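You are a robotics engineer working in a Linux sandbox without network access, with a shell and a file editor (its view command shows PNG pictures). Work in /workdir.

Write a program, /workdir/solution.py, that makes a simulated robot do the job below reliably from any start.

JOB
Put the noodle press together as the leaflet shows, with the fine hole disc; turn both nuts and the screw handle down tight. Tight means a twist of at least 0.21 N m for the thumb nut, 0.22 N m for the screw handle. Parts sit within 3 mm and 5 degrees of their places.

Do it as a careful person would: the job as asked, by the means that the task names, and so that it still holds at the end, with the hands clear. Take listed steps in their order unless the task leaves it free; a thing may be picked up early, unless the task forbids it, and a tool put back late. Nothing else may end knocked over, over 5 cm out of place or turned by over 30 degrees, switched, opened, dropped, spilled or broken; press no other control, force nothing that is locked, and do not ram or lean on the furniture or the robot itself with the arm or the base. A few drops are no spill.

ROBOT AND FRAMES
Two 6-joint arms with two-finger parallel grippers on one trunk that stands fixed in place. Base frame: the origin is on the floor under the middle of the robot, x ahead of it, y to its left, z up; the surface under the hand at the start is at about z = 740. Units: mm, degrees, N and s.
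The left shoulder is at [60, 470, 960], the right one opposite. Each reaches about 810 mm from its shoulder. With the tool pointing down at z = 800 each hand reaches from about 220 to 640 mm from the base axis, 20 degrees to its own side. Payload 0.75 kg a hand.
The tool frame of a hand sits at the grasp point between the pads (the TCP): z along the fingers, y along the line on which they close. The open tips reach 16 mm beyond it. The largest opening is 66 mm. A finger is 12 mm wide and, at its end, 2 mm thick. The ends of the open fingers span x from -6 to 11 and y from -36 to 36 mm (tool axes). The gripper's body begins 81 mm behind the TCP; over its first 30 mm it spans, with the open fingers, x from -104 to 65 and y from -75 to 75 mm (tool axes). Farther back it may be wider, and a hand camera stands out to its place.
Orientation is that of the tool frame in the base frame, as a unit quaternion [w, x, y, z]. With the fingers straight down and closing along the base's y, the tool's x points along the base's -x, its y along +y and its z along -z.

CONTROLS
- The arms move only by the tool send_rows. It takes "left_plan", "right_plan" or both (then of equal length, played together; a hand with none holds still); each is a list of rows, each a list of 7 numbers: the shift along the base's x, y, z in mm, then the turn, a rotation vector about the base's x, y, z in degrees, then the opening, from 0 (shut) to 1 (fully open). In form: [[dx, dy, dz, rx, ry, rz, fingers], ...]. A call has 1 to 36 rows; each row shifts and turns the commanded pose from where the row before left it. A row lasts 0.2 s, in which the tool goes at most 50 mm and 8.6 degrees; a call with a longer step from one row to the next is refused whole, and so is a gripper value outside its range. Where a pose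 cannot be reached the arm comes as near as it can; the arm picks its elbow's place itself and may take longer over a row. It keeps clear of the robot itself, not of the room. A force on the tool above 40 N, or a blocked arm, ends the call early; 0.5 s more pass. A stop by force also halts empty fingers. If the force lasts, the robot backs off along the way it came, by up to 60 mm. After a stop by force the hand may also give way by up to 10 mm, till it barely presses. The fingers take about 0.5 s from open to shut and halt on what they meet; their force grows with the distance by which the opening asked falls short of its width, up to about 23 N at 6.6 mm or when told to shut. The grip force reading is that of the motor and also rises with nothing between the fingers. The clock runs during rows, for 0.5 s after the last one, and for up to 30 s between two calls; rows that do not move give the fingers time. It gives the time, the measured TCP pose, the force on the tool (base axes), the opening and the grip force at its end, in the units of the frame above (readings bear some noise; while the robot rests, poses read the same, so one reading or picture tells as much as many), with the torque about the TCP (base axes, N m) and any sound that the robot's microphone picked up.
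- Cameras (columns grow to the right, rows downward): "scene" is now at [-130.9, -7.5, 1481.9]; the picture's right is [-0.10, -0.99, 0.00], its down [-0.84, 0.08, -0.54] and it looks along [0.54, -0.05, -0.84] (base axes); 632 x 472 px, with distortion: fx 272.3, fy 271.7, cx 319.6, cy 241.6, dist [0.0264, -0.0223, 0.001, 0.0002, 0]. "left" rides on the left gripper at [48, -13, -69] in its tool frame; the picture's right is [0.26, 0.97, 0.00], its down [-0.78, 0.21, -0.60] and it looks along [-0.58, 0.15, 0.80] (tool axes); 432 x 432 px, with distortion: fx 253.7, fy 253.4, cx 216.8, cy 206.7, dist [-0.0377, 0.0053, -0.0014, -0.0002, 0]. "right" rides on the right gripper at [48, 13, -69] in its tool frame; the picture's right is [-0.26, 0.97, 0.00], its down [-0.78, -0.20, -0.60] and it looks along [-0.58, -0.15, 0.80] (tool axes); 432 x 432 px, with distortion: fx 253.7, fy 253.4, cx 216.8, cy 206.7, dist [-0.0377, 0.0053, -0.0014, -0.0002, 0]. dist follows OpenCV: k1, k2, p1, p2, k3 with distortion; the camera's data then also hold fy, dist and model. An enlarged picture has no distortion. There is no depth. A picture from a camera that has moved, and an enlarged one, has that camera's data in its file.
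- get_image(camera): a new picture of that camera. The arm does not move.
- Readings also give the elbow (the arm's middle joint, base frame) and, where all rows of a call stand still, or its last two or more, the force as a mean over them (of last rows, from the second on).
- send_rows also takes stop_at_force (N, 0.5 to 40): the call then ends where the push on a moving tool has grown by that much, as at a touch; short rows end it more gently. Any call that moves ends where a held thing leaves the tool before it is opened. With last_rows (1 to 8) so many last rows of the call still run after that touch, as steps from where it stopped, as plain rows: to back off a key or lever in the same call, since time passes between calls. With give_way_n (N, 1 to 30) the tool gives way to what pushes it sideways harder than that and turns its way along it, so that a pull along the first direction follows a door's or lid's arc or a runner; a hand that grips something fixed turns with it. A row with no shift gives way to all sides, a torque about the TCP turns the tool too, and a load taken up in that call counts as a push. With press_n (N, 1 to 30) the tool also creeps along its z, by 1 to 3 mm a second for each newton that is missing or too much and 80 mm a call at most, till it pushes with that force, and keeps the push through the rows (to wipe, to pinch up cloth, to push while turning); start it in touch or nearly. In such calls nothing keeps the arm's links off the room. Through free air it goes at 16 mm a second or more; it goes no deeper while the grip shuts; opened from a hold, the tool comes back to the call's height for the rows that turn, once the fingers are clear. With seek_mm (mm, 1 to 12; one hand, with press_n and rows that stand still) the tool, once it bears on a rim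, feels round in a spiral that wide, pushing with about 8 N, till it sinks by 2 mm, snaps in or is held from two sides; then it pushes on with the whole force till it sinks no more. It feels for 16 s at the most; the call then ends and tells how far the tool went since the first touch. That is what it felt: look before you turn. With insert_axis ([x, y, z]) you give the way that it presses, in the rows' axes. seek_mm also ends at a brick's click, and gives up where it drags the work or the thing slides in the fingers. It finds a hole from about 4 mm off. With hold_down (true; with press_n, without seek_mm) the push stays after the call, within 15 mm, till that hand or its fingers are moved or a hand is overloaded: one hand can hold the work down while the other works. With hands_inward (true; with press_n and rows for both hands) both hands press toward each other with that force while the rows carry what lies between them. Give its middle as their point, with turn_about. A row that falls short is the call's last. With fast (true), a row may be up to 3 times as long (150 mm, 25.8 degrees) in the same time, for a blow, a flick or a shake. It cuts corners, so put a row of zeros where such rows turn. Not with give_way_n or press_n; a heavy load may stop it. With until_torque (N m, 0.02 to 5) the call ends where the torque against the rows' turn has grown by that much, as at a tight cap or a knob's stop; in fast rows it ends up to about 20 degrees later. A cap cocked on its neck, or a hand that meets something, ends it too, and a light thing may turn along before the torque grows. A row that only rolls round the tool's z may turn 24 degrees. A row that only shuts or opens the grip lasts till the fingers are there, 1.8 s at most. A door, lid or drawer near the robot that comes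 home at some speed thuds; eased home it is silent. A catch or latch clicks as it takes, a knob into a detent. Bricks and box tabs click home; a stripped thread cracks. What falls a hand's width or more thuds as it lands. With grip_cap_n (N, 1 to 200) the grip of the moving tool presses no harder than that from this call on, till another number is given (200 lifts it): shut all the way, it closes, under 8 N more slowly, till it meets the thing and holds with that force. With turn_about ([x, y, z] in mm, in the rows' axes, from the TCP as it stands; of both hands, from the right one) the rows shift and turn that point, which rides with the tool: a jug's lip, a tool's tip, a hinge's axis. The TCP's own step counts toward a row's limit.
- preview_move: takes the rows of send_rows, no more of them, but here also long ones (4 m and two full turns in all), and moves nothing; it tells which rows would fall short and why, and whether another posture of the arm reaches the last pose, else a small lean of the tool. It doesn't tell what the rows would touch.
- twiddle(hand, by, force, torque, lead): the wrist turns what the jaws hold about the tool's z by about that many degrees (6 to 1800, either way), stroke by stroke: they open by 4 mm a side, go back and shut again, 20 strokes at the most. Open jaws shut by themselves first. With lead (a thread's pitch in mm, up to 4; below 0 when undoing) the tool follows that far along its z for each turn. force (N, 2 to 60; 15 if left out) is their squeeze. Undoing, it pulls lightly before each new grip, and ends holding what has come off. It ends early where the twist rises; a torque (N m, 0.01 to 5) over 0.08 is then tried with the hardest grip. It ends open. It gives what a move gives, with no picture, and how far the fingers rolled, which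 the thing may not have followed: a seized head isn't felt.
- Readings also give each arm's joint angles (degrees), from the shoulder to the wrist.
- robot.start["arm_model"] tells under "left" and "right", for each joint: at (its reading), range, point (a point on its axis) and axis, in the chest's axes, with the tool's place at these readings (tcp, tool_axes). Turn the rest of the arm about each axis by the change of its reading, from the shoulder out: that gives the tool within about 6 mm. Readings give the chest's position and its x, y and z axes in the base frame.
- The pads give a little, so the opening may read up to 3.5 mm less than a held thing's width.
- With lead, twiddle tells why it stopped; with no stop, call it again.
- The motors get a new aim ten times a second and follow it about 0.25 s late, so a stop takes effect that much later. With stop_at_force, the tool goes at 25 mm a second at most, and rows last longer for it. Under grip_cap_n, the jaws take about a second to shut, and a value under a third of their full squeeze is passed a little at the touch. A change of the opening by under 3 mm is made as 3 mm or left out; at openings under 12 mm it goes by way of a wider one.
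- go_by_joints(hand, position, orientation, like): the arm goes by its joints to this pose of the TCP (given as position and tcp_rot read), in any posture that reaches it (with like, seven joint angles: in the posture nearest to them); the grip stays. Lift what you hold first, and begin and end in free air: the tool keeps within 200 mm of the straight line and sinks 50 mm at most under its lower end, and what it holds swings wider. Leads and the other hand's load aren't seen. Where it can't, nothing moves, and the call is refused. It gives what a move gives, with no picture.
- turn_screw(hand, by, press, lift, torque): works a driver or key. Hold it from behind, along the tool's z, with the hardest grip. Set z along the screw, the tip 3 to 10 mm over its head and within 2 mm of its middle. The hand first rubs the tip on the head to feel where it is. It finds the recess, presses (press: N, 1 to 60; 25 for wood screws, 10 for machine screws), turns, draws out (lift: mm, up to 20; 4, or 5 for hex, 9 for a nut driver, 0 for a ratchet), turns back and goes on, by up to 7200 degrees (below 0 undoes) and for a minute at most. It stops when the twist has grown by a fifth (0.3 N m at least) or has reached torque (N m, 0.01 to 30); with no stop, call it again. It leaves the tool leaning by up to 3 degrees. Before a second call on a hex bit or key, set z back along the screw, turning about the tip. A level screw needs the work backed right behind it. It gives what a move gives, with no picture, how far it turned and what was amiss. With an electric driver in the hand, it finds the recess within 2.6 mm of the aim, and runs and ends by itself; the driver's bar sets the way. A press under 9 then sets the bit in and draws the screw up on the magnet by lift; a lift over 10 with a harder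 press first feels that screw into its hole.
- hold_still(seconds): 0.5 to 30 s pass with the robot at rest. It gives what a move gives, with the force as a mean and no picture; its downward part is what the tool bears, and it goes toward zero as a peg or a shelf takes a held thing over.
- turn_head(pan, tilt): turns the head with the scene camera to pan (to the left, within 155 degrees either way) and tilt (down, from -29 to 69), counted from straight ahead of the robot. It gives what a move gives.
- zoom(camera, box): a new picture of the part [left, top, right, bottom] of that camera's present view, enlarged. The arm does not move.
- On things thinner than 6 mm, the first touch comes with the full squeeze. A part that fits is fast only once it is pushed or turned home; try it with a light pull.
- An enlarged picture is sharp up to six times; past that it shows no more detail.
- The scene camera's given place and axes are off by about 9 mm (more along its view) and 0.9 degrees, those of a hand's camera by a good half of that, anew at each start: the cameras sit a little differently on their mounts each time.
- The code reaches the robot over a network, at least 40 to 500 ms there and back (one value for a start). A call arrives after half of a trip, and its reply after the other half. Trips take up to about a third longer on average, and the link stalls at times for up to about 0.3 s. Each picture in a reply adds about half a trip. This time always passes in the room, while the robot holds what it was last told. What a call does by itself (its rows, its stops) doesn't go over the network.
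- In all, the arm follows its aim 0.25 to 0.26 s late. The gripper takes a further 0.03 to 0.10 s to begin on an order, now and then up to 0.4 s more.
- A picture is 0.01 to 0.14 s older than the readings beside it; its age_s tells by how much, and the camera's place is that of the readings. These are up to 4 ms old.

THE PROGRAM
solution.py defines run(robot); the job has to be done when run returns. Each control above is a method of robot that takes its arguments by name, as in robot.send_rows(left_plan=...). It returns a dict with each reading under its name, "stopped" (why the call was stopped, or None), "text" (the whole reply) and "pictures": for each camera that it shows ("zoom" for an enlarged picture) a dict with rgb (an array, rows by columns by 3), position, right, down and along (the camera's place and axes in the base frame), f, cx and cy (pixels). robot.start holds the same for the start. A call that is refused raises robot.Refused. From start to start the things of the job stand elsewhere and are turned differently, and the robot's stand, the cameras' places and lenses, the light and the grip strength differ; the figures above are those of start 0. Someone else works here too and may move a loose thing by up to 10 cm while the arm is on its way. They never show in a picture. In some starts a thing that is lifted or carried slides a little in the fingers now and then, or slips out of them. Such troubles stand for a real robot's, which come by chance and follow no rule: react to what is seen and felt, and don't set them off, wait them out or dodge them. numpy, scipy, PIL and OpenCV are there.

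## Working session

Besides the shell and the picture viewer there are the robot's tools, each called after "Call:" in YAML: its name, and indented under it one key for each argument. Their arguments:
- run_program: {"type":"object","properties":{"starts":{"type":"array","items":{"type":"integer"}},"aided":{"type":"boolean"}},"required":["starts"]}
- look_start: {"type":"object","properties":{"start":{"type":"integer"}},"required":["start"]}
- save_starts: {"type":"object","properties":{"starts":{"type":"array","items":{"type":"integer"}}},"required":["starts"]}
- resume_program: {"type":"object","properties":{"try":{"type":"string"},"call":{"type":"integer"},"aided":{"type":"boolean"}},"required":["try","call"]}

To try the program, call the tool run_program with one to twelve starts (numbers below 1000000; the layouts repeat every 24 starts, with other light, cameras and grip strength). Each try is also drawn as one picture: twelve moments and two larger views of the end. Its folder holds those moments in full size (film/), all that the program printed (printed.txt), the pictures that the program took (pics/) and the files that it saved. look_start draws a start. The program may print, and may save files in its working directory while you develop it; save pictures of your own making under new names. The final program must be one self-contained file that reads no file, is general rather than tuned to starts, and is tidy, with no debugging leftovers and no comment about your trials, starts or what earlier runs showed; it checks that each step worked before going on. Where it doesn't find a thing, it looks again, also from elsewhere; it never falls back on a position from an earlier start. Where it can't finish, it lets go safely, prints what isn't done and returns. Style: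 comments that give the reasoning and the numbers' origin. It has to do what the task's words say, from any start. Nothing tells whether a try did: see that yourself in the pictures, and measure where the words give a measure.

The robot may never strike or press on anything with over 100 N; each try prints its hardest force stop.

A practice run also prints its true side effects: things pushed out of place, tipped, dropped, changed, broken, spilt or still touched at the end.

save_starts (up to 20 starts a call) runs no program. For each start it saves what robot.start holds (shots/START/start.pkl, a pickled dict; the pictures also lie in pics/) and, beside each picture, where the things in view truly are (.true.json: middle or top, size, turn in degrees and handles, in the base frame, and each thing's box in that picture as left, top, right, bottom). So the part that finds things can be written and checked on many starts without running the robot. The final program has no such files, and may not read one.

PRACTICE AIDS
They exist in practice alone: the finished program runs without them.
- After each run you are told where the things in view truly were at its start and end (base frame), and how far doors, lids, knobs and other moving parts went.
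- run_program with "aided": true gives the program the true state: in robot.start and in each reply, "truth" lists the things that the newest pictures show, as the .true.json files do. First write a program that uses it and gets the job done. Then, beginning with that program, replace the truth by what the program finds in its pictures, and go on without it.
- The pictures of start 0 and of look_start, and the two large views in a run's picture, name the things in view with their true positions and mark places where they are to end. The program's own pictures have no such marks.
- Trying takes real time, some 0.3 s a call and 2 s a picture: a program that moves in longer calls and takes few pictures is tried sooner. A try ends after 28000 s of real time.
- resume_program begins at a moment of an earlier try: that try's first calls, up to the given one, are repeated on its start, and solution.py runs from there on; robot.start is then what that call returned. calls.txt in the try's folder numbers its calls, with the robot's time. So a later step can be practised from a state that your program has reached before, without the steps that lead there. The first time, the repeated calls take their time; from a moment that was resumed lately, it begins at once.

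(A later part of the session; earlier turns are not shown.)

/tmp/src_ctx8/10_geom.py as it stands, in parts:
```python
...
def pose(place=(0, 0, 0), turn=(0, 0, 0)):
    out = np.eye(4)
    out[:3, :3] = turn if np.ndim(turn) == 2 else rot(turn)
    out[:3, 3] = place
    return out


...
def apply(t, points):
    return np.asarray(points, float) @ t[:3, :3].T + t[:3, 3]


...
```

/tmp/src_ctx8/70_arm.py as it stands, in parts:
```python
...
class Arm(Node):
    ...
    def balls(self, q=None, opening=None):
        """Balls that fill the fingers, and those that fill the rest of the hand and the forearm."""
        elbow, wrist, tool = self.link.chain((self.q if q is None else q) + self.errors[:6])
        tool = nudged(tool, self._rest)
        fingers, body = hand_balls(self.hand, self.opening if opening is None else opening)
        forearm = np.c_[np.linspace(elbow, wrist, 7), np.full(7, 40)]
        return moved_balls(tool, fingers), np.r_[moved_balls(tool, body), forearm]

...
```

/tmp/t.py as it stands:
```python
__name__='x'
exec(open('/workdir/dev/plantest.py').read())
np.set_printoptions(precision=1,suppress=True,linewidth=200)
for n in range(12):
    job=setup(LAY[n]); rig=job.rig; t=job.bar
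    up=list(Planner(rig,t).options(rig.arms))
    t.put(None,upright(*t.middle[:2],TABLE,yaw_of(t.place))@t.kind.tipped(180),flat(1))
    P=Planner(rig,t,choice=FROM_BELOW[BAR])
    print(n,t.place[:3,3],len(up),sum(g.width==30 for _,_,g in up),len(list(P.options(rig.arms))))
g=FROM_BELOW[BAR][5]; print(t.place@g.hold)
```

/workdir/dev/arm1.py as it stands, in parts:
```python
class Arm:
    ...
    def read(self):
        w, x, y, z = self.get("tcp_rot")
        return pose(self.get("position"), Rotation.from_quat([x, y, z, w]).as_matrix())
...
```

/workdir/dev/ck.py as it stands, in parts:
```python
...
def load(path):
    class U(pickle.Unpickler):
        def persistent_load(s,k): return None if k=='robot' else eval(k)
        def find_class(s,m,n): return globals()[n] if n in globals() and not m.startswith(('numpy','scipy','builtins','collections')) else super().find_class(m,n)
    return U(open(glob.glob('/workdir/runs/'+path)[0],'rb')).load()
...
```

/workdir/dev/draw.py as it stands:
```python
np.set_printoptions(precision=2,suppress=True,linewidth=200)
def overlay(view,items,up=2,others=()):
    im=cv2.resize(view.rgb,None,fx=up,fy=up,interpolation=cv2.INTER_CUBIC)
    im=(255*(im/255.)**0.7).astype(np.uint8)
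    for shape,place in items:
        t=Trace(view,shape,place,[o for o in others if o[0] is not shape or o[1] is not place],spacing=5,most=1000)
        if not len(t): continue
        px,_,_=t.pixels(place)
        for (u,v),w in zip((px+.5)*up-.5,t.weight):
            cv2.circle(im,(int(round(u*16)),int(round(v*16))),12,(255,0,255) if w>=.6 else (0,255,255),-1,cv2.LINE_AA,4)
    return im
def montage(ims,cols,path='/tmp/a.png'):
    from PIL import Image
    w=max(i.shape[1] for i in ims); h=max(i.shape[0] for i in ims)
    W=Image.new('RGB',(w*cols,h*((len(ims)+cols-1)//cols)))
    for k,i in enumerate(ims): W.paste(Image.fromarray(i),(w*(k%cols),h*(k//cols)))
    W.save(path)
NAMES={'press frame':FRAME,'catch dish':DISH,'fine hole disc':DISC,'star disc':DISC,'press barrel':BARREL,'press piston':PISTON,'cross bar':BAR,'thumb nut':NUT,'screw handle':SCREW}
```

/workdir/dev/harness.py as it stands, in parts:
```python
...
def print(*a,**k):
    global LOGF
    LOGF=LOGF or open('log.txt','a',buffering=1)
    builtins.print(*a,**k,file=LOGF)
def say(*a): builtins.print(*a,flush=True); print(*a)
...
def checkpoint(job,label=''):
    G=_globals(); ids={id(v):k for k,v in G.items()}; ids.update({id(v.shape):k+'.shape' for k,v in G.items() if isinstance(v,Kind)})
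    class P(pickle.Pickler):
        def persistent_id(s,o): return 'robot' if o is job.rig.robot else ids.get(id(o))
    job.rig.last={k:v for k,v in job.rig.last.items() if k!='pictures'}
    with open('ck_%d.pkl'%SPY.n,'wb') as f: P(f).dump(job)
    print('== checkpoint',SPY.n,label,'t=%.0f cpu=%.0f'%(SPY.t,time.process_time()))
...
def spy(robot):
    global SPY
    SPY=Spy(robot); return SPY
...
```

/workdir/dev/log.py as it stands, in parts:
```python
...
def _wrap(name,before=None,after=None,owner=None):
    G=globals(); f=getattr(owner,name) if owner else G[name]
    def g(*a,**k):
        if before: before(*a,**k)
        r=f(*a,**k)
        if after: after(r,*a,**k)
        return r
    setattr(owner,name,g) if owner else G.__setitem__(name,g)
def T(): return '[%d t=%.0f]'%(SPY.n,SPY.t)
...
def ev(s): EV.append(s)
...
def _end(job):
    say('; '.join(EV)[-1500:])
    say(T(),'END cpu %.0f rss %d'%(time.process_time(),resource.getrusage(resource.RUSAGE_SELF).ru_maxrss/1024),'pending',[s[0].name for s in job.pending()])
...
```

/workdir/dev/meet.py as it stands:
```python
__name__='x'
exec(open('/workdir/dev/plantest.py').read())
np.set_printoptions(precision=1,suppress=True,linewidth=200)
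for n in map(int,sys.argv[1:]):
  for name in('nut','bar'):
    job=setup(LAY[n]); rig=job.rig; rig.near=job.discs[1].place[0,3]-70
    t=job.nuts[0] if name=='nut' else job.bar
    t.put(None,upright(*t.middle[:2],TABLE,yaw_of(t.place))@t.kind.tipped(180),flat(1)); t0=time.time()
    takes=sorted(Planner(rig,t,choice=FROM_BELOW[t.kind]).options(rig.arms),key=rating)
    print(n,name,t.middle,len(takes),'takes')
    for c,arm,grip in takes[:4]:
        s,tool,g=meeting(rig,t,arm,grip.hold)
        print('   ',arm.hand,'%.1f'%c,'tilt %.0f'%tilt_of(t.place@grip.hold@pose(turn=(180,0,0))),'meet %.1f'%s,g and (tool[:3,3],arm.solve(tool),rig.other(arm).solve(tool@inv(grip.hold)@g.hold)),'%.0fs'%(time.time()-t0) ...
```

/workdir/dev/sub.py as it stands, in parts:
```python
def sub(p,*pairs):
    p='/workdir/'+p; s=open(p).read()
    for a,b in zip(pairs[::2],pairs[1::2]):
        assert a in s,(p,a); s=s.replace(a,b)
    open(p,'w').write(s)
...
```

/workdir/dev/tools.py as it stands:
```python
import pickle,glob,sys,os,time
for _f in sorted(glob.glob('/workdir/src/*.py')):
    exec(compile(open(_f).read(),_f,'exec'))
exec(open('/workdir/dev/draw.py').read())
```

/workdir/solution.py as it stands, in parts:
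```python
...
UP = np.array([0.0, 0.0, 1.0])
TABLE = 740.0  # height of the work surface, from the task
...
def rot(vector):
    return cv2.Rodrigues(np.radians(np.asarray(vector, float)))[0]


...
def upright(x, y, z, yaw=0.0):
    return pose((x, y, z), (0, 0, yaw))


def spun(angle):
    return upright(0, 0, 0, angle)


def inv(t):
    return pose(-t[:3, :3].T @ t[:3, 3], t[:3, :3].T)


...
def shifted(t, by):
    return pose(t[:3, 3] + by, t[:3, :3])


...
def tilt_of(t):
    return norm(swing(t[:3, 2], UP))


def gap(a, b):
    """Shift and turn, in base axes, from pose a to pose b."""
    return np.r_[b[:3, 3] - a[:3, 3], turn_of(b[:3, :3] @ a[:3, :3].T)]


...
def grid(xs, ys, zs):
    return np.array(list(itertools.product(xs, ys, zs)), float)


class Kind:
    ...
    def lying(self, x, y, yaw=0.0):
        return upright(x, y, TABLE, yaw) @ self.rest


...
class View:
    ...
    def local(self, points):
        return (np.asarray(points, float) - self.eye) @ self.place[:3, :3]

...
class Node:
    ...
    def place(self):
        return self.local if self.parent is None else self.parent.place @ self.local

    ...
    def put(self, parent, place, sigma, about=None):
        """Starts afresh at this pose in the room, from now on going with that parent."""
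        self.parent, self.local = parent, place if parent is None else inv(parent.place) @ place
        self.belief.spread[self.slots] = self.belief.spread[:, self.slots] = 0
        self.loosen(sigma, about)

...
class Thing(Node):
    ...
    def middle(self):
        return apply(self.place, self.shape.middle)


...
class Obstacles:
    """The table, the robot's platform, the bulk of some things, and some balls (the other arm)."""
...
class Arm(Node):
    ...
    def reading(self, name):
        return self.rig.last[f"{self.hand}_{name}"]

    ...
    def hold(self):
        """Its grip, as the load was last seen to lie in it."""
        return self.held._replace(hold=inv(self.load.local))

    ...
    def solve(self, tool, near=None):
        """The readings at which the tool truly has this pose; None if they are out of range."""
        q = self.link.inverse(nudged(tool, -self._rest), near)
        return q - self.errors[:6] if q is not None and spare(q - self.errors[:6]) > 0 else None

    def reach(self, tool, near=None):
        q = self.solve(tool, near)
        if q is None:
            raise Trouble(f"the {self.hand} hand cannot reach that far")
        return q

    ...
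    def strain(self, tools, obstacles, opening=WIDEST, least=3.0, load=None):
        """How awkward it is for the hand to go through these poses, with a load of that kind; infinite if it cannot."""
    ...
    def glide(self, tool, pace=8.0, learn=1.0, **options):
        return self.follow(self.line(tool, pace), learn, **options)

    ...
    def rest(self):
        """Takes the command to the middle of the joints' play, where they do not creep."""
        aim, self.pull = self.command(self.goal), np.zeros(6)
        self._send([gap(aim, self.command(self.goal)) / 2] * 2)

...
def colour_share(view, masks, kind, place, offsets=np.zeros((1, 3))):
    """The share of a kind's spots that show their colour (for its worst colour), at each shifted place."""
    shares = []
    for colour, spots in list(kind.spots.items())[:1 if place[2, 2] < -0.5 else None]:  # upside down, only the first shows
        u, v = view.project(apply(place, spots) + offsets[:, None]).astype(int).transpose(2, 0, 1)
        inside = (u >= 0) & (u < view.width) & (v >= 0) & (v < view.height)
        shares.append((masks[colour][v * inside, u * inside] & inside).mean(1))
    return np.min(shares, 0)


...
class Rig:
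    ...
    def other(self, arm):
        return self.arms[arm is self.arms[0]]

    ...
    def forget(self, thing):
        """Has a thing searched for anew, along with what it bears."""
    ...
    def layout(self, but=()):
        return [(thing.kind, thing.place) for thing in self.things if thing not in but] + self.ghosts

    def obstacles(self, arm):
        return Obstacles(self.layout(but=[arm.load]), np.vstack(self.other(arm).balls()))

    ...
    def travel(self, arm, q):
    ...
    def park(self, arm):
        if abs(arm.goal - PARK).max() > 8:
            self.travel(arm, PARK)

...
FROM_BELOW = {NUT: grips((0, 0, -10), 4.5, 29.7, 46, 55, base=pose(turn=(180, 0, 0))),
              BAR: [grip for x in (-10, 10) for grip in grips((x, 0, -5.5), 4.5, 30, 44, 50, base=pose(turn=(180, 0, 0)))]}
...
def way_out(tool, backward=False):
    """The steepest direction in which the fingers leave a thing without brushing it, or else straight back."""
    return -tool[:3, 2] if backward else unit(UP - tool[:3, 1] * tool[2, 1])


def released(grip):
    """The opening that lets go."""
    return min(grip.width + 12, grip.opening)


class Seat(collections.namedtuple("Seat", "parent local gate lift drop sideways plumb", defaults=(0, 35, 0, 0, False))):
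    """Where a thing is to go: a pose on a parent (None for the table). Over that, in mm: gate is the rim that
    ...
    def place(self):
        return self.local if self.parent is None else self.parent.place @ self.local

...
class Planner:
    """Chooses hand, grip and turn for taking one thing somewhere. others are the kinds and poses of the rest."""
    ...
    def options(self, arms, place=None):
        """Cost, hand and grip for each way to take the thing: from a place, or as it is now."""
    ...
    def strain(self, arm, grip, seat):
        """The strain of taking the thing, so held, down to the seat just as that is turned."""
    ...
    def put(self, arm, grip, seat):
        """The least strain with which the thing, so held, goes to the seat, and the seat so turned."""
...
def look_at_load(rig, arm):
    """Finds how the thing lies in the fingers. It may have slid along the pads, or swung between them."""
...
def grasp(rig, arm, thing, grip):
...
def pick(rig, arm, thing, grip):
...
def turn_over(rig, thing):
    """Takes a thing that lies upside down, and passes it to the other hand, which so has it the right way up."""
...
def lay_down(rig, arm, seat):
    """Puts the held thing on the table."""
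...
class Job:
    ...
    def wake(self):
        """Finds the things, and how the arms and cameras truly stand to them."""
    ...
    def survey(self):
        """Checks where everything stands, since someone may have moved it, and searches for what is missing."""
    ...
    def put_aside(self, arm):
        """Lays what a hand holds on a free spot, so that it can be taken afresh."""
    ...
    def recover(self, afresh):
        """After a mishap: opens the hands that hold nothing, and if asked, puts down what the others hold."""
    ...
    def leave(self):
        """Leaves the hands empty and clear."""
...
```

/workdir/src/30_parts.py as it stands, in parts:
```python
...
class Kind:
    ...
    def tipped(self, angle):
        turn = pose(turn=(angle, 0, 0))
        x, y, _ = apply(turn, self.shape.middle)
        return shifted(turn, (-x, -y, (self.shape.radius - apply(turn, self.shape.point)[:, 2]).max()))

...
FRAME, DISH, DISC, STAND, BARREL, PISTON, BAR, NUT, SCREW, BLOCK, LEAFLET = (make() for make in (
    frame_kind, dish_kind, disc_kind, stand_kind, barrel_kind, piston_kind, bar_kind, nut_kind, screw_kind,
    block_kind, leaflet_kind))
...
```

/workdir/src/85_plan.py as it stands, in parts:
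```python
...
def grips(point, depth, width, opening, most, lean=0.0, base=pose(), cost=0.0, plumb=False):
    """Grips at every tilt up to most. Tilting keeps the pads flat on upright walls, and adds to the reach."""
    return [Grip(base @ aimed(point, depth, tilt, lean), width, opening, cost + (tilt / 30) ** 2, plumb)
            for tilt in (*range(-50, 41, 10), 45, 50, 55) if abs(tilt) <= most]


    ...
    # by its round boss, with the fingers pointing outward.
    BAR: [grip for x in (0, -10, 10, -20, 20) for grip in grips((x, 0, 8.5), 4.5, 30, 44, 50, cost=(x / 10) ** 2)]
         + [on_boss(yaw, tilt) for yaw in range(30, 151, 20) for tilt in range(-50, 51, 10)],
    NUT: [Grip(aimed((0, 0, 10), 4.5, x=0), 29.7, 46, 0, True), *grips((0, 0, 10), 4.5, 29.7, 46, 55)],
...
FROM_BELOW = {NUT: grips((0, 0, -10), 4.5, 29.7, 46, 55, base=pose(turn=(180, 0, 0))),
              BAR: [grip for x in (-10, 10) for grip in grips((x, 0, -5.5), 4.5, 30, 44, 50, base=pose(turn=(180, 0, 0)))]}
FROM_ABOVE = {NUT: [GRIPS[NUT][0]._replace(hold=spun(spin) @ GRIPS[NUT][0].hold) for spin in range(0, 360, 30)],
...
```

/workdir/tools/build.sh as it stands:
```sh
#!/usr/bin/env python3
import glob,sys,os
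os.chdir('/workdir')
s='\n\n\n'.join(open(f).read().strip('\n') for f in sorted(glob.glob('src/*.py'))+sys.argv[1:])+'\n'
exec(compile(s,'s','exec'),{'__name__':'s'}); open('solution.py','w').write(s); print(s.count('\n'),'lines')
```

```bash
cd /workdir && cat > /tmp/e.py <<'EOF'
exec(open('dev/sub.py').read())
sub('src/30_parts.py',
'''(self.shape.radius - apply(turn, self.shape.point)[:, 2]).max()))''','''-apply(turn, self.balls[:, :3])[:, 2].min()))''')
sub('src/85_plan.py',
'''              BAR: [grip for x in (-10, 10) for grip in grips((x, 0, -5.5), 4.5, 30, 44, 50, base=pose(turn=(180, 0, 0)))]}''',
'''              BAR: [grip for x in (0, -10, 10, -20, 20)
                    for grip in grips((x, 0, -5.5), 4.5, 30, 44, 50, base=pose(turn=(180, 0, 0)), cost=(x / 10) ** 2)]}''')
EOF
python /tmp/e.py && python /tmp/t.py && timeout 500 python dev/meet.py 3 1 && cat > /tmp/t2.py <<'EOF'
exec(open('/workdir/dev/tools.py').read())
for k,a in((NUT,90),(NUT,180),(BARREL,90),(PISTON,102),(BAR,180)):
    t=k.tipped(a); print(k.name,a,t[:3,3].round(2),(k.shape.radius-apply(pose(turn=(a,0,0)),k.shape.point)[:,2]).max())
EOF
python /tmp/t2.py
```

```text
0 [ 456.  -425.6  762. ] 102 32 33
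1 [ 398.7 -305.2  762. ] 42 5 5
2 [ 617.9 -206.8  762. ] 63 38 38
3 [ 445.6 -194.1  762. ] 112 55 55
4 [ 456.4 -530.   762. ] 121 54 55
5 [567.2 -83.3 762. ] 24 0 0
6 [ 482.9 -482.9  762. ] 119 55 55
7 [ 436.5 -454.5  762. ] 119 55 55
8 [ 528.4 -400.6  762. ] 100 35 38
9 [ 533.7 -235.8  762. ] 120 55 55
10 [ 623.6 -364.   762. ] 104 47 48
11 [ 474.  -224.5  762. ] 114 55 55
[[   0.6   -0.8    0.   472.8]
 [  -0.8   -0.6    0.  -222.8]
 [  -0.    -0.    -1.   768. ]
 [   0.     0.     0.     1. ]]
3 nut [ 323.4 -135.6  746.1] 15 takes
    right 0.5 tilt 0 meet 12.2 (array([ 407.2,  -19.7, 1090.3]), array([ 33.6,  37.3,  80.6, 114. ,  88. ,  59.2]), array([-46.8,  10.4,  94.3, -73.1,  22.8,  -9.8])) 1s
    right 1.0 tilt 10 meet 11.7 (array([ 409.1,  -21.1, 1095.6]), array([ 32.2,  36.1,  75. , 103. ,  85.9, -93.3]), array([-46.8,  10.4,  94.3, -73.1,  22.8, -39.8])) 2s
    right 1.3 tilt 10 meet 11.5 (array([ 407.8,  -21.4, 1091.8]), array([ 32.4,  33.8,  79.6, 104.2,  82.8,  64.6]), array([-46.8,  10.4,  94.3, -73.1,  22.8,  -9.8])) 2s
    right 1.6 tilt 20 meet 10.2 (array([ 412.7,  -16.8, 1089.8]), array([  33.1,   49.6,   57.5,  108.6,   98.8, -113.3]), array([-55.6,  13.5,  78.3,   6.9,  38.5, -99. ])) 3s
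3 bar [ 445.6 -194.1  744.9] 55 takes
    right 0.7 tilt 0 meet 14.2 (array([ 415.3,  -21.9, 1094.9]), array([ 32.9,  37.9,  78.6, 113.6,  88. , 120.8]), array([-46.8,  10.4,  94.3, -73.1,  22.8,  20.2])) 1s
    right 0.9 tilt 10 meet 13.1 (array([ 414.1,  -24.2, 1099.2]), array([ 31.5,  37.7,  72. , 102.8,  87.8,  98.1]), array([-46.8,  10.4,  94.3, -73.1,  22.8,  50.2])) 1s
    right 1.0 tilt 10 meet 13.3 (array([ 420.4,  -20.6, 1097.8]), array([ 31.7,  42.9,  64.9, 104.9,  92. , -50.7]), array([-46.8,  10.4,  94.3, -73.1,  22.8,  20.2])) 1s
    right 1.5 tilt 20 meet 11.4 (array([ 412.5,  -24.3, 1091.3]), array([ 32.7,  44. ,  69.3, 111.7,  95.7,  42.7]), array([-55.6,  13.5,  78.3,   6.9,  38.5,  21. ])) 2s
1 nut [ 553.4 -222.   746.1] 9 takes
    right 0.8 tilt 0 meet 12.2 (array([ 408.1,  -19.4, 1090.5]), array([ 33.6,  37.4,  80.3, 113.9,  87.9,  29.4]), array([-46.8,  10.4,  94.3, -73.1,  22.8,  20.2])) 1s
    right 1.3 tilt 10 meet 11.6 (array([ 407.8,  -21.4, 1091.8]), array([ 32.3,  35. ,  77.6, 103.5,  84.3,  75.4]), array([-46.8,  10.4,  94.3, -73.1,  22.8,  -9.8])) 2s
    right 1.4 tilt 10 meet 11.7 (array([ 408.5,  -21.4, 1095.8]), array([  32.2,   34.8,   77.1,  103.4,   84.2, -104. ]), array([-46.8,  10.4,  94.3, -73.1,  22.8,  -9.8])) 3s
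    right 2.1 tilt 20 meet 10.2 (array([ 412.7,  -16.8, 1089.8]), array([  33.1,   49.6,   57.5,  108.6,   98.8, -113.3]), array([-55.6,  13.5,  78.3,   6.9,  38.5, -99. ])) 3s
1 bar [ 398.7 -305.2  744.9] 5 takes
    right 7.4 tilt 30 meet 9.6 (array([ 410.6,  -41.8, 1109.8]), array([  30.2,   35. ,   75.8,  103.9,   90. , -134.6]), array([-55.6,  13.5,  78.3,   6.9,  38.5,  21. ])) 0s
    right 8.1 tilt 40 meet 9.1 (array([ 411.2,  -41.3, 1108. ]), array([29.8, 30.4, 77.8, 96.3, 83. , 48.5]), array([-55.6,  13.5,  78.3,   6.9,  38.5,  21. ])) 1s
    right 8.3 tilt 40 meet 9.3 (array([ 409.9,  -42. , 1111.7]), array([  29.8,   29.8,   78. ,   96.3,   83. , -131.1]), array([-55.6,  13.5,  78.3,   6.9,  38.5,  21. ])) 1s
    right 8.6 tilt 45 meet 9.1 (array([ 410.9,  -41.6, 1108.9]), array([29.9, 28. , 78.5, 92.2, 79.6, 50.9]), array([-55.6,  13.5,  78.3,   6.9,  38.5,  21. ])) 1s
nut 90 [ 0.    9.9  14.85] 14.9
nut 180 [ 0.  0. 16.] 29.07272727272727
barrel 90 [ 0.   30.   24.37] 25.0
piston 102 [ 0.   30.81 24.6 ] 24.53845458931079
bar 180 [ 0.  0. 22.] 34.25
```

```bash
cd /workdir && cat >> dev/log.py <<'EOF'
_wrap('turn_over',lambda rig,t:(print(T(),'TURN OVER',t.name),ev('turnover '+t.name)),lambda r,rig,t:print(T(),'  turned over',t.local[:3,3],tilt_of(t.local)))
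_wrap('grasp',None,lambda r,rig,a,t,g:print(T(),'  grasped',a.hand,a.reading('opening'),a.reading('finger_force')))
EOF
cat > dev/expK.py <<'EOF'
def flip(job,t):
    rig=job.rig
    _,A,g=min(((c,a,g) for c,a,g in Planner(rig,t).options(rig.arms) if g.width!=28),key=rating); B=rig.other(A)
    pick(rig,A,t,g)
    best=(np.inf,)
    room=Obstacles(rig.layout(but=[t])); side=np.sign(B.link.shoulder[1])
    for z, yaw, pitch, roll in itertools.product((900, 1000, 1100), (50, 70, 90), (0, 20, 40), range(0, 360, 30)):
        there = pose((400, 0, z), rot((0, 0, -side * yaw)) @ rot((0, 90 + pitch, 0)) @ rot((0, 0, roll)))
        c=z/200+A.strain([there,shifted(there,-50*there[:3,2])],room,least=15,load=t.kind)
        if c<best[0]:
            for gb in FROM_BELOW[t.kind]:
              if abs(tilt_of(gb.hold))<25 and abs(gb.hold[0,3])<15:
                for spin in range(0,360,180 if t.kind is BAR else 30):
                    g2=gb._replace(hold=spun(spin)@gb.hold,backward=True); tool=there@t.local@g2.hold
                    cc=c+g2.cost+B.strain([shifted(tool,-by*tool[:3,2]) for by in(60,25,0)],Obstacles([],np.vstack(A.balls(A.solve(there),g.width))),g2.opening,2)
                    if cc<best[0]: best=(cc,there,g2)
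    _,there,g2=best; print('flip',best[0],there[:3,3])
    rig.travel(A,A.reach(there)); look_at_load(rig,A); A.rest()
    grasp(rig,B,t,g2); A.load=None; A.grip(released(A.held)); A.glide(shifted(A.place,50*way_out(A.place,True)),6); look_at_load(rig,B); rig.park(A)
    P=Planner(rig,t); opts=[]
    for spot in grid(np.arange(rig.near+80,560,40),np.arange(-400,401,40),[TABLE]):
        if P.obstacles.room(np.array([[*spot+10*UP,0]]),table=False,enough=200)>(110 if t.kind is BAR else 60):
            for yaw in range(0,360,30):
                s=Seat(None,upright(*spot,yaw)@t.kind.tipped(180)); opts.append((P.strain(B,B.hold,s),s))
    c,s=min(opts,key=rating); print('lay flipped',c,s.place[:3,3])
    lay_down(rig,B,s); rig.park(B); rig.forget(t); t.put(None,t.kind.lying(*t.middle[:2]),np.zeros(6))
def run(robot):
    job=Job(spy(robot)); rig=job.rig
    try:
        job.wake()
        for t in(job.nuts[0],job.bar):
            for k in range(2):
                try: job.recover(True); job.survey(); flip(job,t); break
                except Trouble as e: say('flip failed',e)
            checkpoint(job,'flipped')
            for k in range(3):
                try:
                    job.recover(False); job.survey(); say(T(),t.name,'found' if t in rig.things else 'MISSING','upside down',t.upside_down)
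                    if t.upside_down: turn_over(rig,t)
                    else: _,A,g=min(Planner(rig,t).options(rig.arms),key=rating); pick(rig,A,t,g)
                    say(T(),'held',t.parent.hand,gap(inv(t.parent.held.hold),t.local))
                    job.put_aside(t.parent); break
                except Trouble as e: say('failed',e)
        job.leave()
    except Exception:
        say(traceback.format_exc()); checkpoint(job,'CRASH')
    finally: _end(job)
EOF
tools/build.sh dev/harness.py dev/log.py dev/expK.py && python -c "import ast;ast.parse(open('solution.py').read())"
```

```text
3045 lines
```

Call:
run_program:
  starts: [3,9,7,4]
  aided: true

```text
start 3: the program ran to its end; ended at 131 s after 78 calls; force stops 0; side effects: np nut1 is still touched; picture: runs/039_start3/film.png
truly, at the start (base frame, mm): press frame middle [455.0, 49.0, 850.0], turned 86.0 degrees; catch dish middle [471.0, 416.0, 748.0], turned 177.0 degrees; fine hole disc middle [349.0, 285.0, 753.0], turned -104.0 degrees; press barrel middle [457.0, 273.0, 770.0], turned -92.0 degrees; press piston middle [628.0, -211.0, 777.0], turned -84.0 degrees; cross bar middle [446.0, -194.0, 751.0], turned -78.0 degrees; thumb nut middle [323.0, -136.0, 748.0], turned 81.0 degrees; thumb nut middle [327.0, -39.0, 748.0], turned -52.0 degrees; screw handle middle [339.0, -240.0, 752.0], turned 17.0 degrees; star disc middle [350.0, 190.0, 753.0], turned -90.0 degrees; noodle press leaflet middle [672.0, 79.0, 873.0], turned -82.0 degrees
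truly, at the end (base frame, mm): press frame middle [455.0, 49.0, 850.0], turned 86.0 degrees; catch dish middle [471.0, 416.0, 748.0], turned 177.0 degrees; fine hole disc middle [349.0, 285.0, 753.0], turned -104.0 degrees; press barrel middle [457.0, 273.0, 770.0], turned -92.0 degrees; press piston middle [628.0, -211.0, 777.0], turned -84.0 degrees; cross bar middle [446.0, -194.0, 751.0], turned -78.0 degrees; thumb nut middle [323.0, -136.0, 748.0], turned 81.0 degrees; thumb nut middle [328.0, -35.0, 771.0], turned -52.0 degrees; screw handle middle [339.0, -240.0, 752.0], turned 17.0 degrees; star disc middle [350.0, 190.0, 753.0], turned -90.0 degrees; noodle press leaflet middle [672.0, 79.0, 873.0], turned -82.0 degrees
Traceback (most recent call last):
  File "solution.py", line 3031, in run
    try: job.recover(True); job.survey(); flip(job,t); break
                                          ~~~~^^^^^^^
  File "solution.py", line 3015, in flip
    _,there,g2=best; print('flip',best[0],there[:3,3])
    ^^^^^^^^^^
ValueError: not enough values to unpack (expected 3, got 1)


[78 t=130] END cpu 26 rss 321 pending ['dish', 'disc', 'barrel', 'piston', 'bar', 'first nut', 'second nut', 'screw']

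start 9: the program ran to its end; ended at 98 s after 70 calls; force stops 0; side effects: np nut1 is still touched; picture: runs/039_start9/film.png
truly, at the start (base frame, mm): press frame middle [514.0, 57.0, 850.0], turned -57.0 degrees; catch dish middle [483.0, 297.0, 748.0], turned 82.0 degrees; fine hole disc middle [350.0, 290.0, 753.0], turned -90.0 degrees; press barrel middle [607.0, 240.0, 770.0], turned -119.0 degrees; press piston middle [319.0, -102.0, 777.0], turned -174.0 degrees; cross bar middle [534.0, -236.0, 751.0], turned -99.0 degrees; thumb nut middle [421.0, -231.0, 748.0], turned 79.0 degrees; thumb nut middle [623.0, -307.0, 748.0], turned 156.0 degrees; screw handle middle [426.0, -121.0, 752.0], turned -174.0 degrees; star disc middle [350.0, 190.0, 753.0], turned -90.0 degrees
truly, at the end (base frame, mm): press frame middle [514.0, 57.0, 850.0], turned -57.0 degrees; catch dish middle [483.0, 297.0, 748.0], turned 82.0 degrees; fine hole disc middle [350.0, 290.0, 753.0], turned -90.0 degrees; press barrel middle [607.0, 240.0, 770.0], turned -119.0 degrees; press piston middle [319.0, -102.0, 777.0], turned -174.0 degrees; cross bar middle [534.0, -236.0, 751.0], turned -99.0 degrees; thumb nut middle [421.0, -231.0, 748.0], turned 79.0 degrees; thumb nut middle [626.0, -307.0, 773.0], turned 156.0 degrees; screw handle middle [426.0, -121.0, 752.0], turned -174.0 degrees; noodle press leaflet middle [785.0, 10.0, 873.0], turned -85.0 degrees
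Traceback (most recent call last):
  File "solution.py", line 3031, in run
    try: job.recover(True); job.survey(); flip(job,t); break
                                          ~~~~^^^^^^^
  File "solution.py", line 3015, in flip
    _,there,g2=best; print('flip',best[0],there[:3,3])
    ^^^^^^^^^^
ValueError: not enough values to unpack (expected 3, got 1)


[70 t=98] END cpu 26 rss 277 pending ['dish', 'disc', 'barrel', 'piston', 'bar', 'first nut', 'second nut', 'screw']

start 7: the program ran to its end; ended at 97 s after 73 calls; force stops 0; side effects: np nut0 is still touched; picture: runs/039_start7/film.png
truly, at the start (base frame, mm): press frame middle [366.0, -89.0, 850.0], turned -173.0 degrees; catch dish middle [463.0, 290.0, 748.0], turned 50.0 degrees; fine hole disc middle [300.0, 240.0, 753.0], turned -90.0 degrees; press barrel middle [402.0, 42.0, 770.0], turned 158.0 degrees; press piston middle [296.0, -452.0, 777.0], turned 172.0 degrees; cross bar middle [437.0, -454.0, 751.0], turned -44.0 degrees; thumb nut middle [566.0, -155.0, 748.0], turned 167.0 degrees; thumb nut middle [368.0, -301.0, 748.0], turned -25.0 degrees; screw handle middle [511.0, -291.0, 752.0], turned 34.0 degrees; star disc middle [300.0, 140.0, 753.0], turned -90.0 degrees; noodle press leaflet middle [723.0, -64.0, 873.0], turned -92.0 degrees
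truly, at the end (base frame, mm): press frame middle [366.0, -89.0, 850.0], turned -173.0 degrees; catch dish middle [463.0, 290.0, 748.0], turned 50.0 degrees; fine hole disc middle [300.0, 240.0, 753.0], turned -90.0 degrees; press barrel middle [402.0, 42.0, 770.0], turned 158.0 degrees; press piston middle [296.0, -452.0, 777.0], turned 172.0 degrees; cross bar middle [437.0, -454.0, 751.0], turned -44.0 degrees; thumb nut middle [567.0, -159.0, 768.0], turned 168.0 degrees; thumb nut middle [368.0, -301.0, 748.0], turned -25.0 degrees; screw handle middle [511.0, -291.0, 752.0], turned 34.0 degrees; noodle press leaflet middle [723.0, -64.0, 873.0], turned -92.0 degrees; star disc middle [300.0, 140.0, 753.0], turned -90.0 degrees
Traceback (most recent call last):
  File "solution.py", line 3031, in run
    try: job.recover(True); job.survey(); flip(job,t); break
                                          ~~~~^^^^^^^
  File "solution.py", line 3015, in flip
    _,there,g2=best; print('flip',best[0],there[:3,3])
    ^^^^^^^^^^
ValueError: not enough values to unpack (expected 3, got 1)


[73 t=96] END cpu 25 rss 305 pending ['dish', 'disc', 'barrel', 'piston', 'bar', 'first nut', 'second nut', 'screw']

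start 4: the program ran to its end; ended at 96 s after 70 calls; force stops 0; side effects: np nut1 is still touched; picture: runs/039_start4/film.png
truly, at the start (base frame, mm): press frame middle [477.0, -5.0, 850.0], turned -112.0 degrees; catch dish middle [453.0, 224.0, 748.0], turned -71.0 degrees; fine hole disc middle [294.0, 147.0, 753.0], turned -89.0 degrees; press barrel middle [353.0, -212.0, 770.0], turned -157.0 degrees; press piston middle [308.0, -38.0, 777.0], turned 84.0 degrees; cross bar middle [457.0, -530.0, 751.0], turned -163.0 degrees; thumb nut middle [431.0, -238.0, 748.0], turned 84.0 degrees; thumb nut middle [488.0, -189.0, 748.0], turned 164.0 degrees; screw handle middle [373.0, -331.0, 752.0], turned -75.0 degrees; star disc middle [300.0, 40.0, 753.0], turned -90.0 degrees; noodle press leaflet middle [739.0, -91.0, 873.0], turned -97.0 degrees
truly, at the end (base frame, mm): press frame middle [477.0, -5.0, 850.0], turned -112.0 degrees; catch dish middle [453.0, 224.0, 748.0], turned -71.0 degrees; fine hole disc middle [294.0, 147.0, 753.0], turned -89.0 degrees; press barrel middle [353.0, -212.0, 770.0], turned -157.0 degrees; press piston middle [308.0, -38.0, 777.0], turned 84.0 degrees; cross bar middle [457.0, -530.0, 751.0], turned -163.0 degrees; thumb nut middle [431.0, -238.0, 748.0], turned 84.0 degrees; thumb nut middle [487.0, -190.0, 772.0], turned 164.0 degrees; screw handle middle [373.0, -331.0, 752.0], turned -75.0 degrees; noodle press leaflet middle [739.0, -91.0, 873.0], turned -97.0 degrees; star disc middle [300.0, 40.0, 753.0], turned -90.0 degrees
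Traceback (most recent call last):
  File "solution.py", line 3031, in run
    try: job.recover(True); job.survey(); flip(job,t); break
                                          ~~~~^^^^^^^
  File "solution.py", line 3015, in flip
    _,there,g2=best; print('flip',best[0],there[:3,3])
    ^^^^^^^^^^
ValueError: not enough values to unpack (expected 3, got 1)


[70 t=95] END cpu 25 rss 315 pending ['dish', 'disc', 'barrel', 'piston', 'bar', 'first nut', 'second nut', 'screw']
```

```bash
cd /workdir && cat dev/ck.py; ls runs/039_start3/; cat src/60_room.py; grep -n "def tilt_of" -A3 src/10_geom.py
```

```text
# offline helpers: load a checkpoint and a saved panorama
exec(open('/workdir/dev/tools.py').read())
np.set_printoptions(precision=1,suppress=True,linewidth=200)
def load(path):
    class U(pickle.Unpickler):
        def persistent_load(s,k): return None if k=='robot' else eval(k)
        def find_class(s,m,n): return globals()[n] if n in globals() and not m.startswith(('numpy','scipy','builtins','collections')) else super().find_class(m,n)
    return U(open(glob.glob('/workdir/runs/'+path)[0],'rb')).load()
def pano(job,path,times=4.5):
    cam=job.rig.head; rgb=cv2.imread(glob.glob('/workdir/runs/'+path)[0])[...,::-1]
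    pixel=cam.sees(np.r_[grid(*ZONE.T, (TABLE, TABLE + 100)), [[850, 0, TABLE + 290]]])[0]; low=pixel.min(0).clip(0,cam.size)
    c=((cam.whole.cx, cam.whole.cy) - low) * times
    return View(dict(rgb=rgb,f=cam.whole.f*times,cx=c[0],cy=c[1]),cam)
calls.txt
ck_78.pkl
film
film.png
log.txt
ov
pics
printed.txt
readings.txt
solution.py
# ---------------------------------------------------------------- keeping clear

def moved_balls(place, balls):
    return np.c_[apply(place, balls[:, :3]), balls[:, 3]]


PLATFORM = slab((-300, -700, 780), (195, 700, 838))  # what the arms are bolted to


class Obstacles:
    """The table, the robot's platform, the bulk of some things, and some balls (the other arm)."""

    def __init__(self, things, balls=None):
        blocks = [(place @ pose(block[:3]), block[3:]) for kind, place in things for block in kind.bulk]
        blocks.append((pose(PLATFORM[:3]), PLATFORM[3:]))
        back = np.array([inv(place) for place, _ in blocks]).reshape(-1, 4, 4)
        self.turns, self.shifts = back[:, :3, :3], back[:, :3, 3]
        self.sizes = np.array([size for _, size in blocks]).reshape(-1, 5)
        self.centres = np.array([place[:3, 3] for place, _ in blocks]).reshape(-1, 3)
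        self.radii = np.hypot(np.hypot(*self.sizes[:, :2].T) + self.sizes[:, 3], self.sizes[:, 2])
        self.balls = balls

    def room(self, balls, table=True, enough=40.0):
        """The least gap between the balls and any obstacle, up to enough."""
        points, radius = balls[:, :3], balls[:, 3]
        least = min(enough, (points[:, 2] - radius).min() - TABLE) if table else enough
        low, high = (points - radius[:, None]).min(0), (points + radius[:, None]).max(0)
        near = np.linalg.norm(self.centres - self.centres.clip(low, high), axis=1) < self.radii + enough
        if near.any():
            hx, hy, hz, r, wall = self.sizes[near].T[:, :, None]
            x, y, z = np.abs(self.turns[near] @ points.T + self.shifts[near][:, :, None]).transpose(1, 0, 2)
            x, y, z = x - hx, y - hy, z - hz
            out = np.hypot(x.clip(0), y.clip(0)) + np.minimum(np.maximum(x, y), 0) - r
            out = np.maximum(out, -out - wall)
            distance = np.hypot(out.clip(0), z.clip(0)) + np.minimum(np.maximum(out, z), 0)
            least = min(least, (distance - radius).min())
        if self.balls is not None:
            other = self.balls[:, :3]
            other = self.balls[np.linalg.norm(other - other.clip(low, high), axis=1) < self.balls[:, 3] + enough]
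            if len(other):
                least = min(least, (cdist(points, other[:, :3]) - radius[:, None] - other[:, 3]).min())
        return float(least)


90:def tilt_of(t):
91-    return norm(swing(t[:3, 2], UP))
92-
93-
```

```bash
cd /workdir && sed -i 's/-side \* yaw/side * yaw/; s/abs(tilt_of(gb.hold))<25/abs(tilt_of(gb.hold))<35/' dev/expK.py && cat > /tmp/t.py <<'EOF'
exec(open('/workdir/dev/ck.py').read())
job=load('039_start3/ck_78.pkl'); rig=job.rig; A=[a for a in rig.arms if a.load][0]; t=A.load; g=A.held; B=rig.other(A)
src=open('/workdir/dev/expK.py').read().split('\n'); i=[k for k,l in enumerate(src) if 'best=(np.inf,)' in l][0]; j=[k for k,l in enumerate(src) if "print('flip'" in l][0]
import textwrap; exec(textwrap.dedent('\n'.join(src[i:j+1])))
EOF
python /tmp/t.py && tools/build.sh dev/harness.py dev/log.py dev/expK.py
```

```text
flip 9.401500773326223 [ 400.    0. 1100.]
3045 lines
```

Call:
run_program:
  starts: [3,9,7,4]
  aided: true

```text
start 3: the program ran to its end; ended at 259 s after 135 calls; force stops 0; side effects: none; picture: runs/040_start3/film.png
truly, at the start (base frame, mm): press frame middle [455.0, 49.0, 850.0], turned 86.0 degrees; catch dish middle [471.0, 416.0, 748.0], turned 177.0 degrees; fine hole disc middle [349.0, 285.0, 753.0], turned -104.0 degrees; press barrel middle [457.0, 273.0, 770.0], turned -92.0 degrees; press piston middle [628.0, -211.0, 777.0], turned -84.0 degrees; cross bar middle [446.0, -194.0, 751.0], turned -78.0 degrees; thumb nut middle [323.0, -136.0, 748.0], turned 81.0 degrees; thumb nut middle [327.0, -39.0, 748.0], turned -52.0 degrees; screw handle middle [339.0, -240.0, 752.0], turned 17.0 degrees; star disc middle [350.0, 190.0, 753.0], turned -90.0 degrees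; noodle press leaflet middle [672.0, 79.0, 873.0], turned -82.0 degrees
truly, at the end (base frame, mm): press frame middle [455.0, 49.0, 850.0], turned 86.0 degrees; catch dish middle [471.0, 416.0, 748.0], turned 177.0 degrees; fine hole disc middle [349.0, 285.0, 753.0], turned -104.0 degrees; press barrel middle [457.0, 273.0, 770.0], turned -92.0 degrees; press piston middle [628.0, -211.0, 777.0], turned -84.0 degrees; cross bar middle [446.0, -194.0, 751.0], turned -78.0 degrees; thumb nut middle [323.0, -136.0, 748.0], turned 81.0 degrees; thumb nut middle [574.0, 349.0, 748.0], turned -165.0 degrees; screw handle middle [339.0, -240.0, 752.0], turned 17.0 degrees
flip failed the left hand cannot reach that far
Traceback (most recent call last):
  File "solution.py", line 3031, in run
    try: job.recover(True); job.survey(); flip(job,t); break
                                          ~~~~^^^^^^^
  File "solution.py", line 3001, in flip
    _,A,g=min(((c,a,g) for c,a,g in Planner(rig,t).options(rig.arms) if g.width!=28),key=rating); B=rig.other(A)
          ~~~^^^^^^^^^^^^^^^^^^^^^^^^^^^^^^^^^^^^^^^^^^^^^^^^^^^^^^^^^^^^^^^^^^^^^^^^^^^^^^^^^^^
ValueError: min() iterable argument is empty

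lay first nut; !101 the left hand cannot reach that far; SETDOWN first nut
[135 t=245] END cpu 45 rss 327 pending ['dish', 'disc', 'barrel', 'piston', 'bar', 'first nut', 'second nut', 'screw']

start 9: the program ran to its end; ended at 461 s after 313 calls; force stops 2, the hardest at 47 N; side effects: none; picture: runs/040_start9/film.png
truly, at the start (base frame, mm): press frame middle [514.0, 57.0, 850.0], turned -57.0 degrees; catch dish middle [483.0, 297.0, 748.0], turned 82.0 degrees; fine hole disc middle [350.0, 290.0, 753.0], turned -90.0 degrees; press barrel middle [607.0, 240.0, 770.0], turned -119.0 degrees; press piston middle [319.0, -102.0, 777.0], turned -174.0 degrees; cross bar middle [534.0, -236.0, 751.0], turned -99.0 degrees; thumb nut middle [421.0, -231.0, 748.0], turned 79.0 degrees; thumb nut middle [623.0, -307.0, 748.0], turned 156.0 degrees; screw handle middle [426.0, -121.0, 752.0], turned -174.0 degrees; star disc middle [350.0, 190.0, 753.0], turned -90.0 degrees
truly, at the end (base frame, mm): press frame middle [469.0, 14.0, 850.0], turned -20.0 degrees; catch dish middle [483.0, 297.0, 748.0], turned 82.0 degrees; fine hole disc middle [350.0, 290.0, 753.0], turned -90.0 degrees; press barrel middle [607.0, 240.0, 770.0], turned -119.0 degrees; press piston middle [319.0, -102.0, 777.0], turned -174.0 degrees; cross bar middle [493.0, -490.0, 751.0], turned 180.0 degrees; thumb nut middle [421.0, -231.0, 748.0], turned 79.0 degrees; thumb nut middle [459.0, -385.0, 748.0], turned -53.0 degrees; screw handle middle [426.0, -121.0, 752.0], turned -174.0 degrees
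flip failed the left hand met something
flip failed the left hand met something
[153 t=225] first nut found upside down True
[172 t=269] held right [ 0.2 -0.4 -0.9  0.6 -1.2  0.3]
flip failed the fingers missed the bar
flip failed a thing slipped out of the fingers
[285 t=410] bar found upside down False
[304 t=447] held right [-1.5 -0.2 -0.3 -0.2 -0.4  0.1]
!75 the left hand met something; lay first nut; lay first nut; !137 the left hand met something; turnover first nut; lay first nut; !226 the fingers missed the bar; lay bar; !268 a thing slipped out of the fingers; lay bar
[313 t=461] END cpu 66 rss 278 pending ['dish', 'disc', 'barrel', 'piston', 'bar', 'first nut', 'second nut', 'screw']

start 7: the program ran to its end; ended at 481 s after 297 calls; force stops 0; side effects: none; picture: runs/040_start7/film.png
truly, at the start (base frame, mm): press frame middle [366.0, -89.0, 850.0], turned -173.0 degrees; catch dish middle [463.0, 290.0, 748.0], turned 50.0 degrees; fine hole disc middle [300.0, 240.0, 753.0], turned -90.0 degrees; press barrel middle [402.0, 42.0, 770.0], turned 158.0 degrees; press piston middle [296.0, -452.0, 777.0], turned 172.0 degrees; cross bar middle [437.0, -454.0, 751.0], turned -44.0 degrees; thumb nut middle [566.0, -155.0, 748.0], turned 167.0 degrees; thumb nut middle [368.0, -301.0, 748.0], turned -25.0 degrees; screw handle middle [511.0, -291.0, 752.0], turned 34.0 degrees; star disc middle [300.0, 140.0, 753.0], turned -90.0 degrees; noodle press leaflet middle [723.0, -64.0, 873.0], turned -92.0 degrees
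truly, at the end (base frame, mm): press frame middle [366.0, -89.0, 850.0], turned -173.0 degrees; catch dish middle [463.0, 290.0, 748.0], turned 50.0 degrees; fine hole disc middle [300.0, 240.0, 753.0], turned -90.0 degrees; press barrel middle [402.0, 42.0, 770.0], turned 158.0 degrees; press piston middle [296.0, -452.0, 777.0], turned 172.0 degrees; cross bar middle [379.0, -526.0, 751.0], turned 0.0 degrees; thumb nut middle [308.0, -246.0, 748.0], turned -140.0 degrees; thumb nut middle [368.0, -301.0, 748.0], turned -25.0 degrees; screw handle middle [511.0, -291.0, 752.0], turned 34.0 degrees
[123 t=182] first nut found upside down True
[159 t=269] held right [ 1.2 -0.1  0.4  0.3  0.6  0.2]
flip failed the fingers missed the bar
flip failed the fingers missed the bar
[288 t=461] bar found upside down False
[288 t=461] held right [-1.1  0.3 -0.3 -1.3 -0.9  0.1]
lay first nut; turnover first nut; lay first nut; !210 the fingers missed the bar; lay bar; !268 the fingers missed the bar; lay bar
[297 t=481] END cpu 63 rss 305 pending ['dish', 'disc', 'barrel', 'piston', 'bar', 'first nut', 'second nut', 'screw']

start 4: the program ran to its end; ended at 383 s after 251 calls; force stops 0; side effects: none; picture: runs/040_start4/film.png
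truly, at the start (base frame, mm): press frame middle [477.0, -5.0, 850.0], turned -112.0 degrees; catch dish middle [453.0, 224.0, 748.0], turned -71.0 degrees; fine hole disc middle [294.0, 147.0, 753.0], turned -89.0 degrees; press barrel middle [353.0, -212.0, 770.0], turned -157.0 degrees; press piston middle [308.0, -38.0, 777.0], turned 84.0 degrees; cross bar middle [457.0, -530.0, 751.0], turned -163.0 degrees; thumb nut middle [431.0, -238.0, 748.0], turned 84.0 degrees; thumb nut middle [488.0, -189.0, 748.0], turned 164.0 degrees; screw handle middle [373.0, -331.0, 752.0], turned -75.0 degrees; star disc middle [300.0, 40.0, 753.0], turned -90.0 degrees; noodle press leaflet middle [739.0, -91.0, 873.0], turned -97.0 degrees
truly, at the end (base frame, mm): press frame middle [482.0, -7.0, 850.0], turned -115.0 degrees; catch dish middle [453.0, 224.0, 748.0], turned -71.0 degrees; fine hole disc middle [294.0, 147.0, 753.0], turned -89.0 degrees; press barrel middle [353.0, -212.0, 770.0], turned -157.0 degrees; press piston middle [308.0, -38.0, 777.0], turned 84.0 degrees; cross bar middle [436.0, -455.0, 751.0], turned 160.0 degrees; thumb nut middle [431.0, -238.0, 748.0], turned 84.0 degrees; thumb nut middle [264.0, -136.0, 748.0], turned -15.0 degrees; screw handle middle [373.0, -331.0, 752.0], turned -75.0 degrees
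[116 t=168] first nut found upside down True
[149 t=248] held right [-2.   0.3 -0.4 -0.6  0.5  0.5]
flip failed the bar is not where it was
flip failed the fingers missed the bar
[242 t=363] bar found upside down False
[242 t=363] held right [ 1.1  0.2  3.1 -0.9 -0.3  0. ]
lay first nut; turnover first nut; lay first nut; !180 the bar is not where it was; !223 the fingers missed the bar; lay bar
[251 t=383] END cpu 63 rss 315 pending ['dish', 'disc', 'barrel', 'piston', 'bar', 'first nut', 'second nut', 'screw']
```

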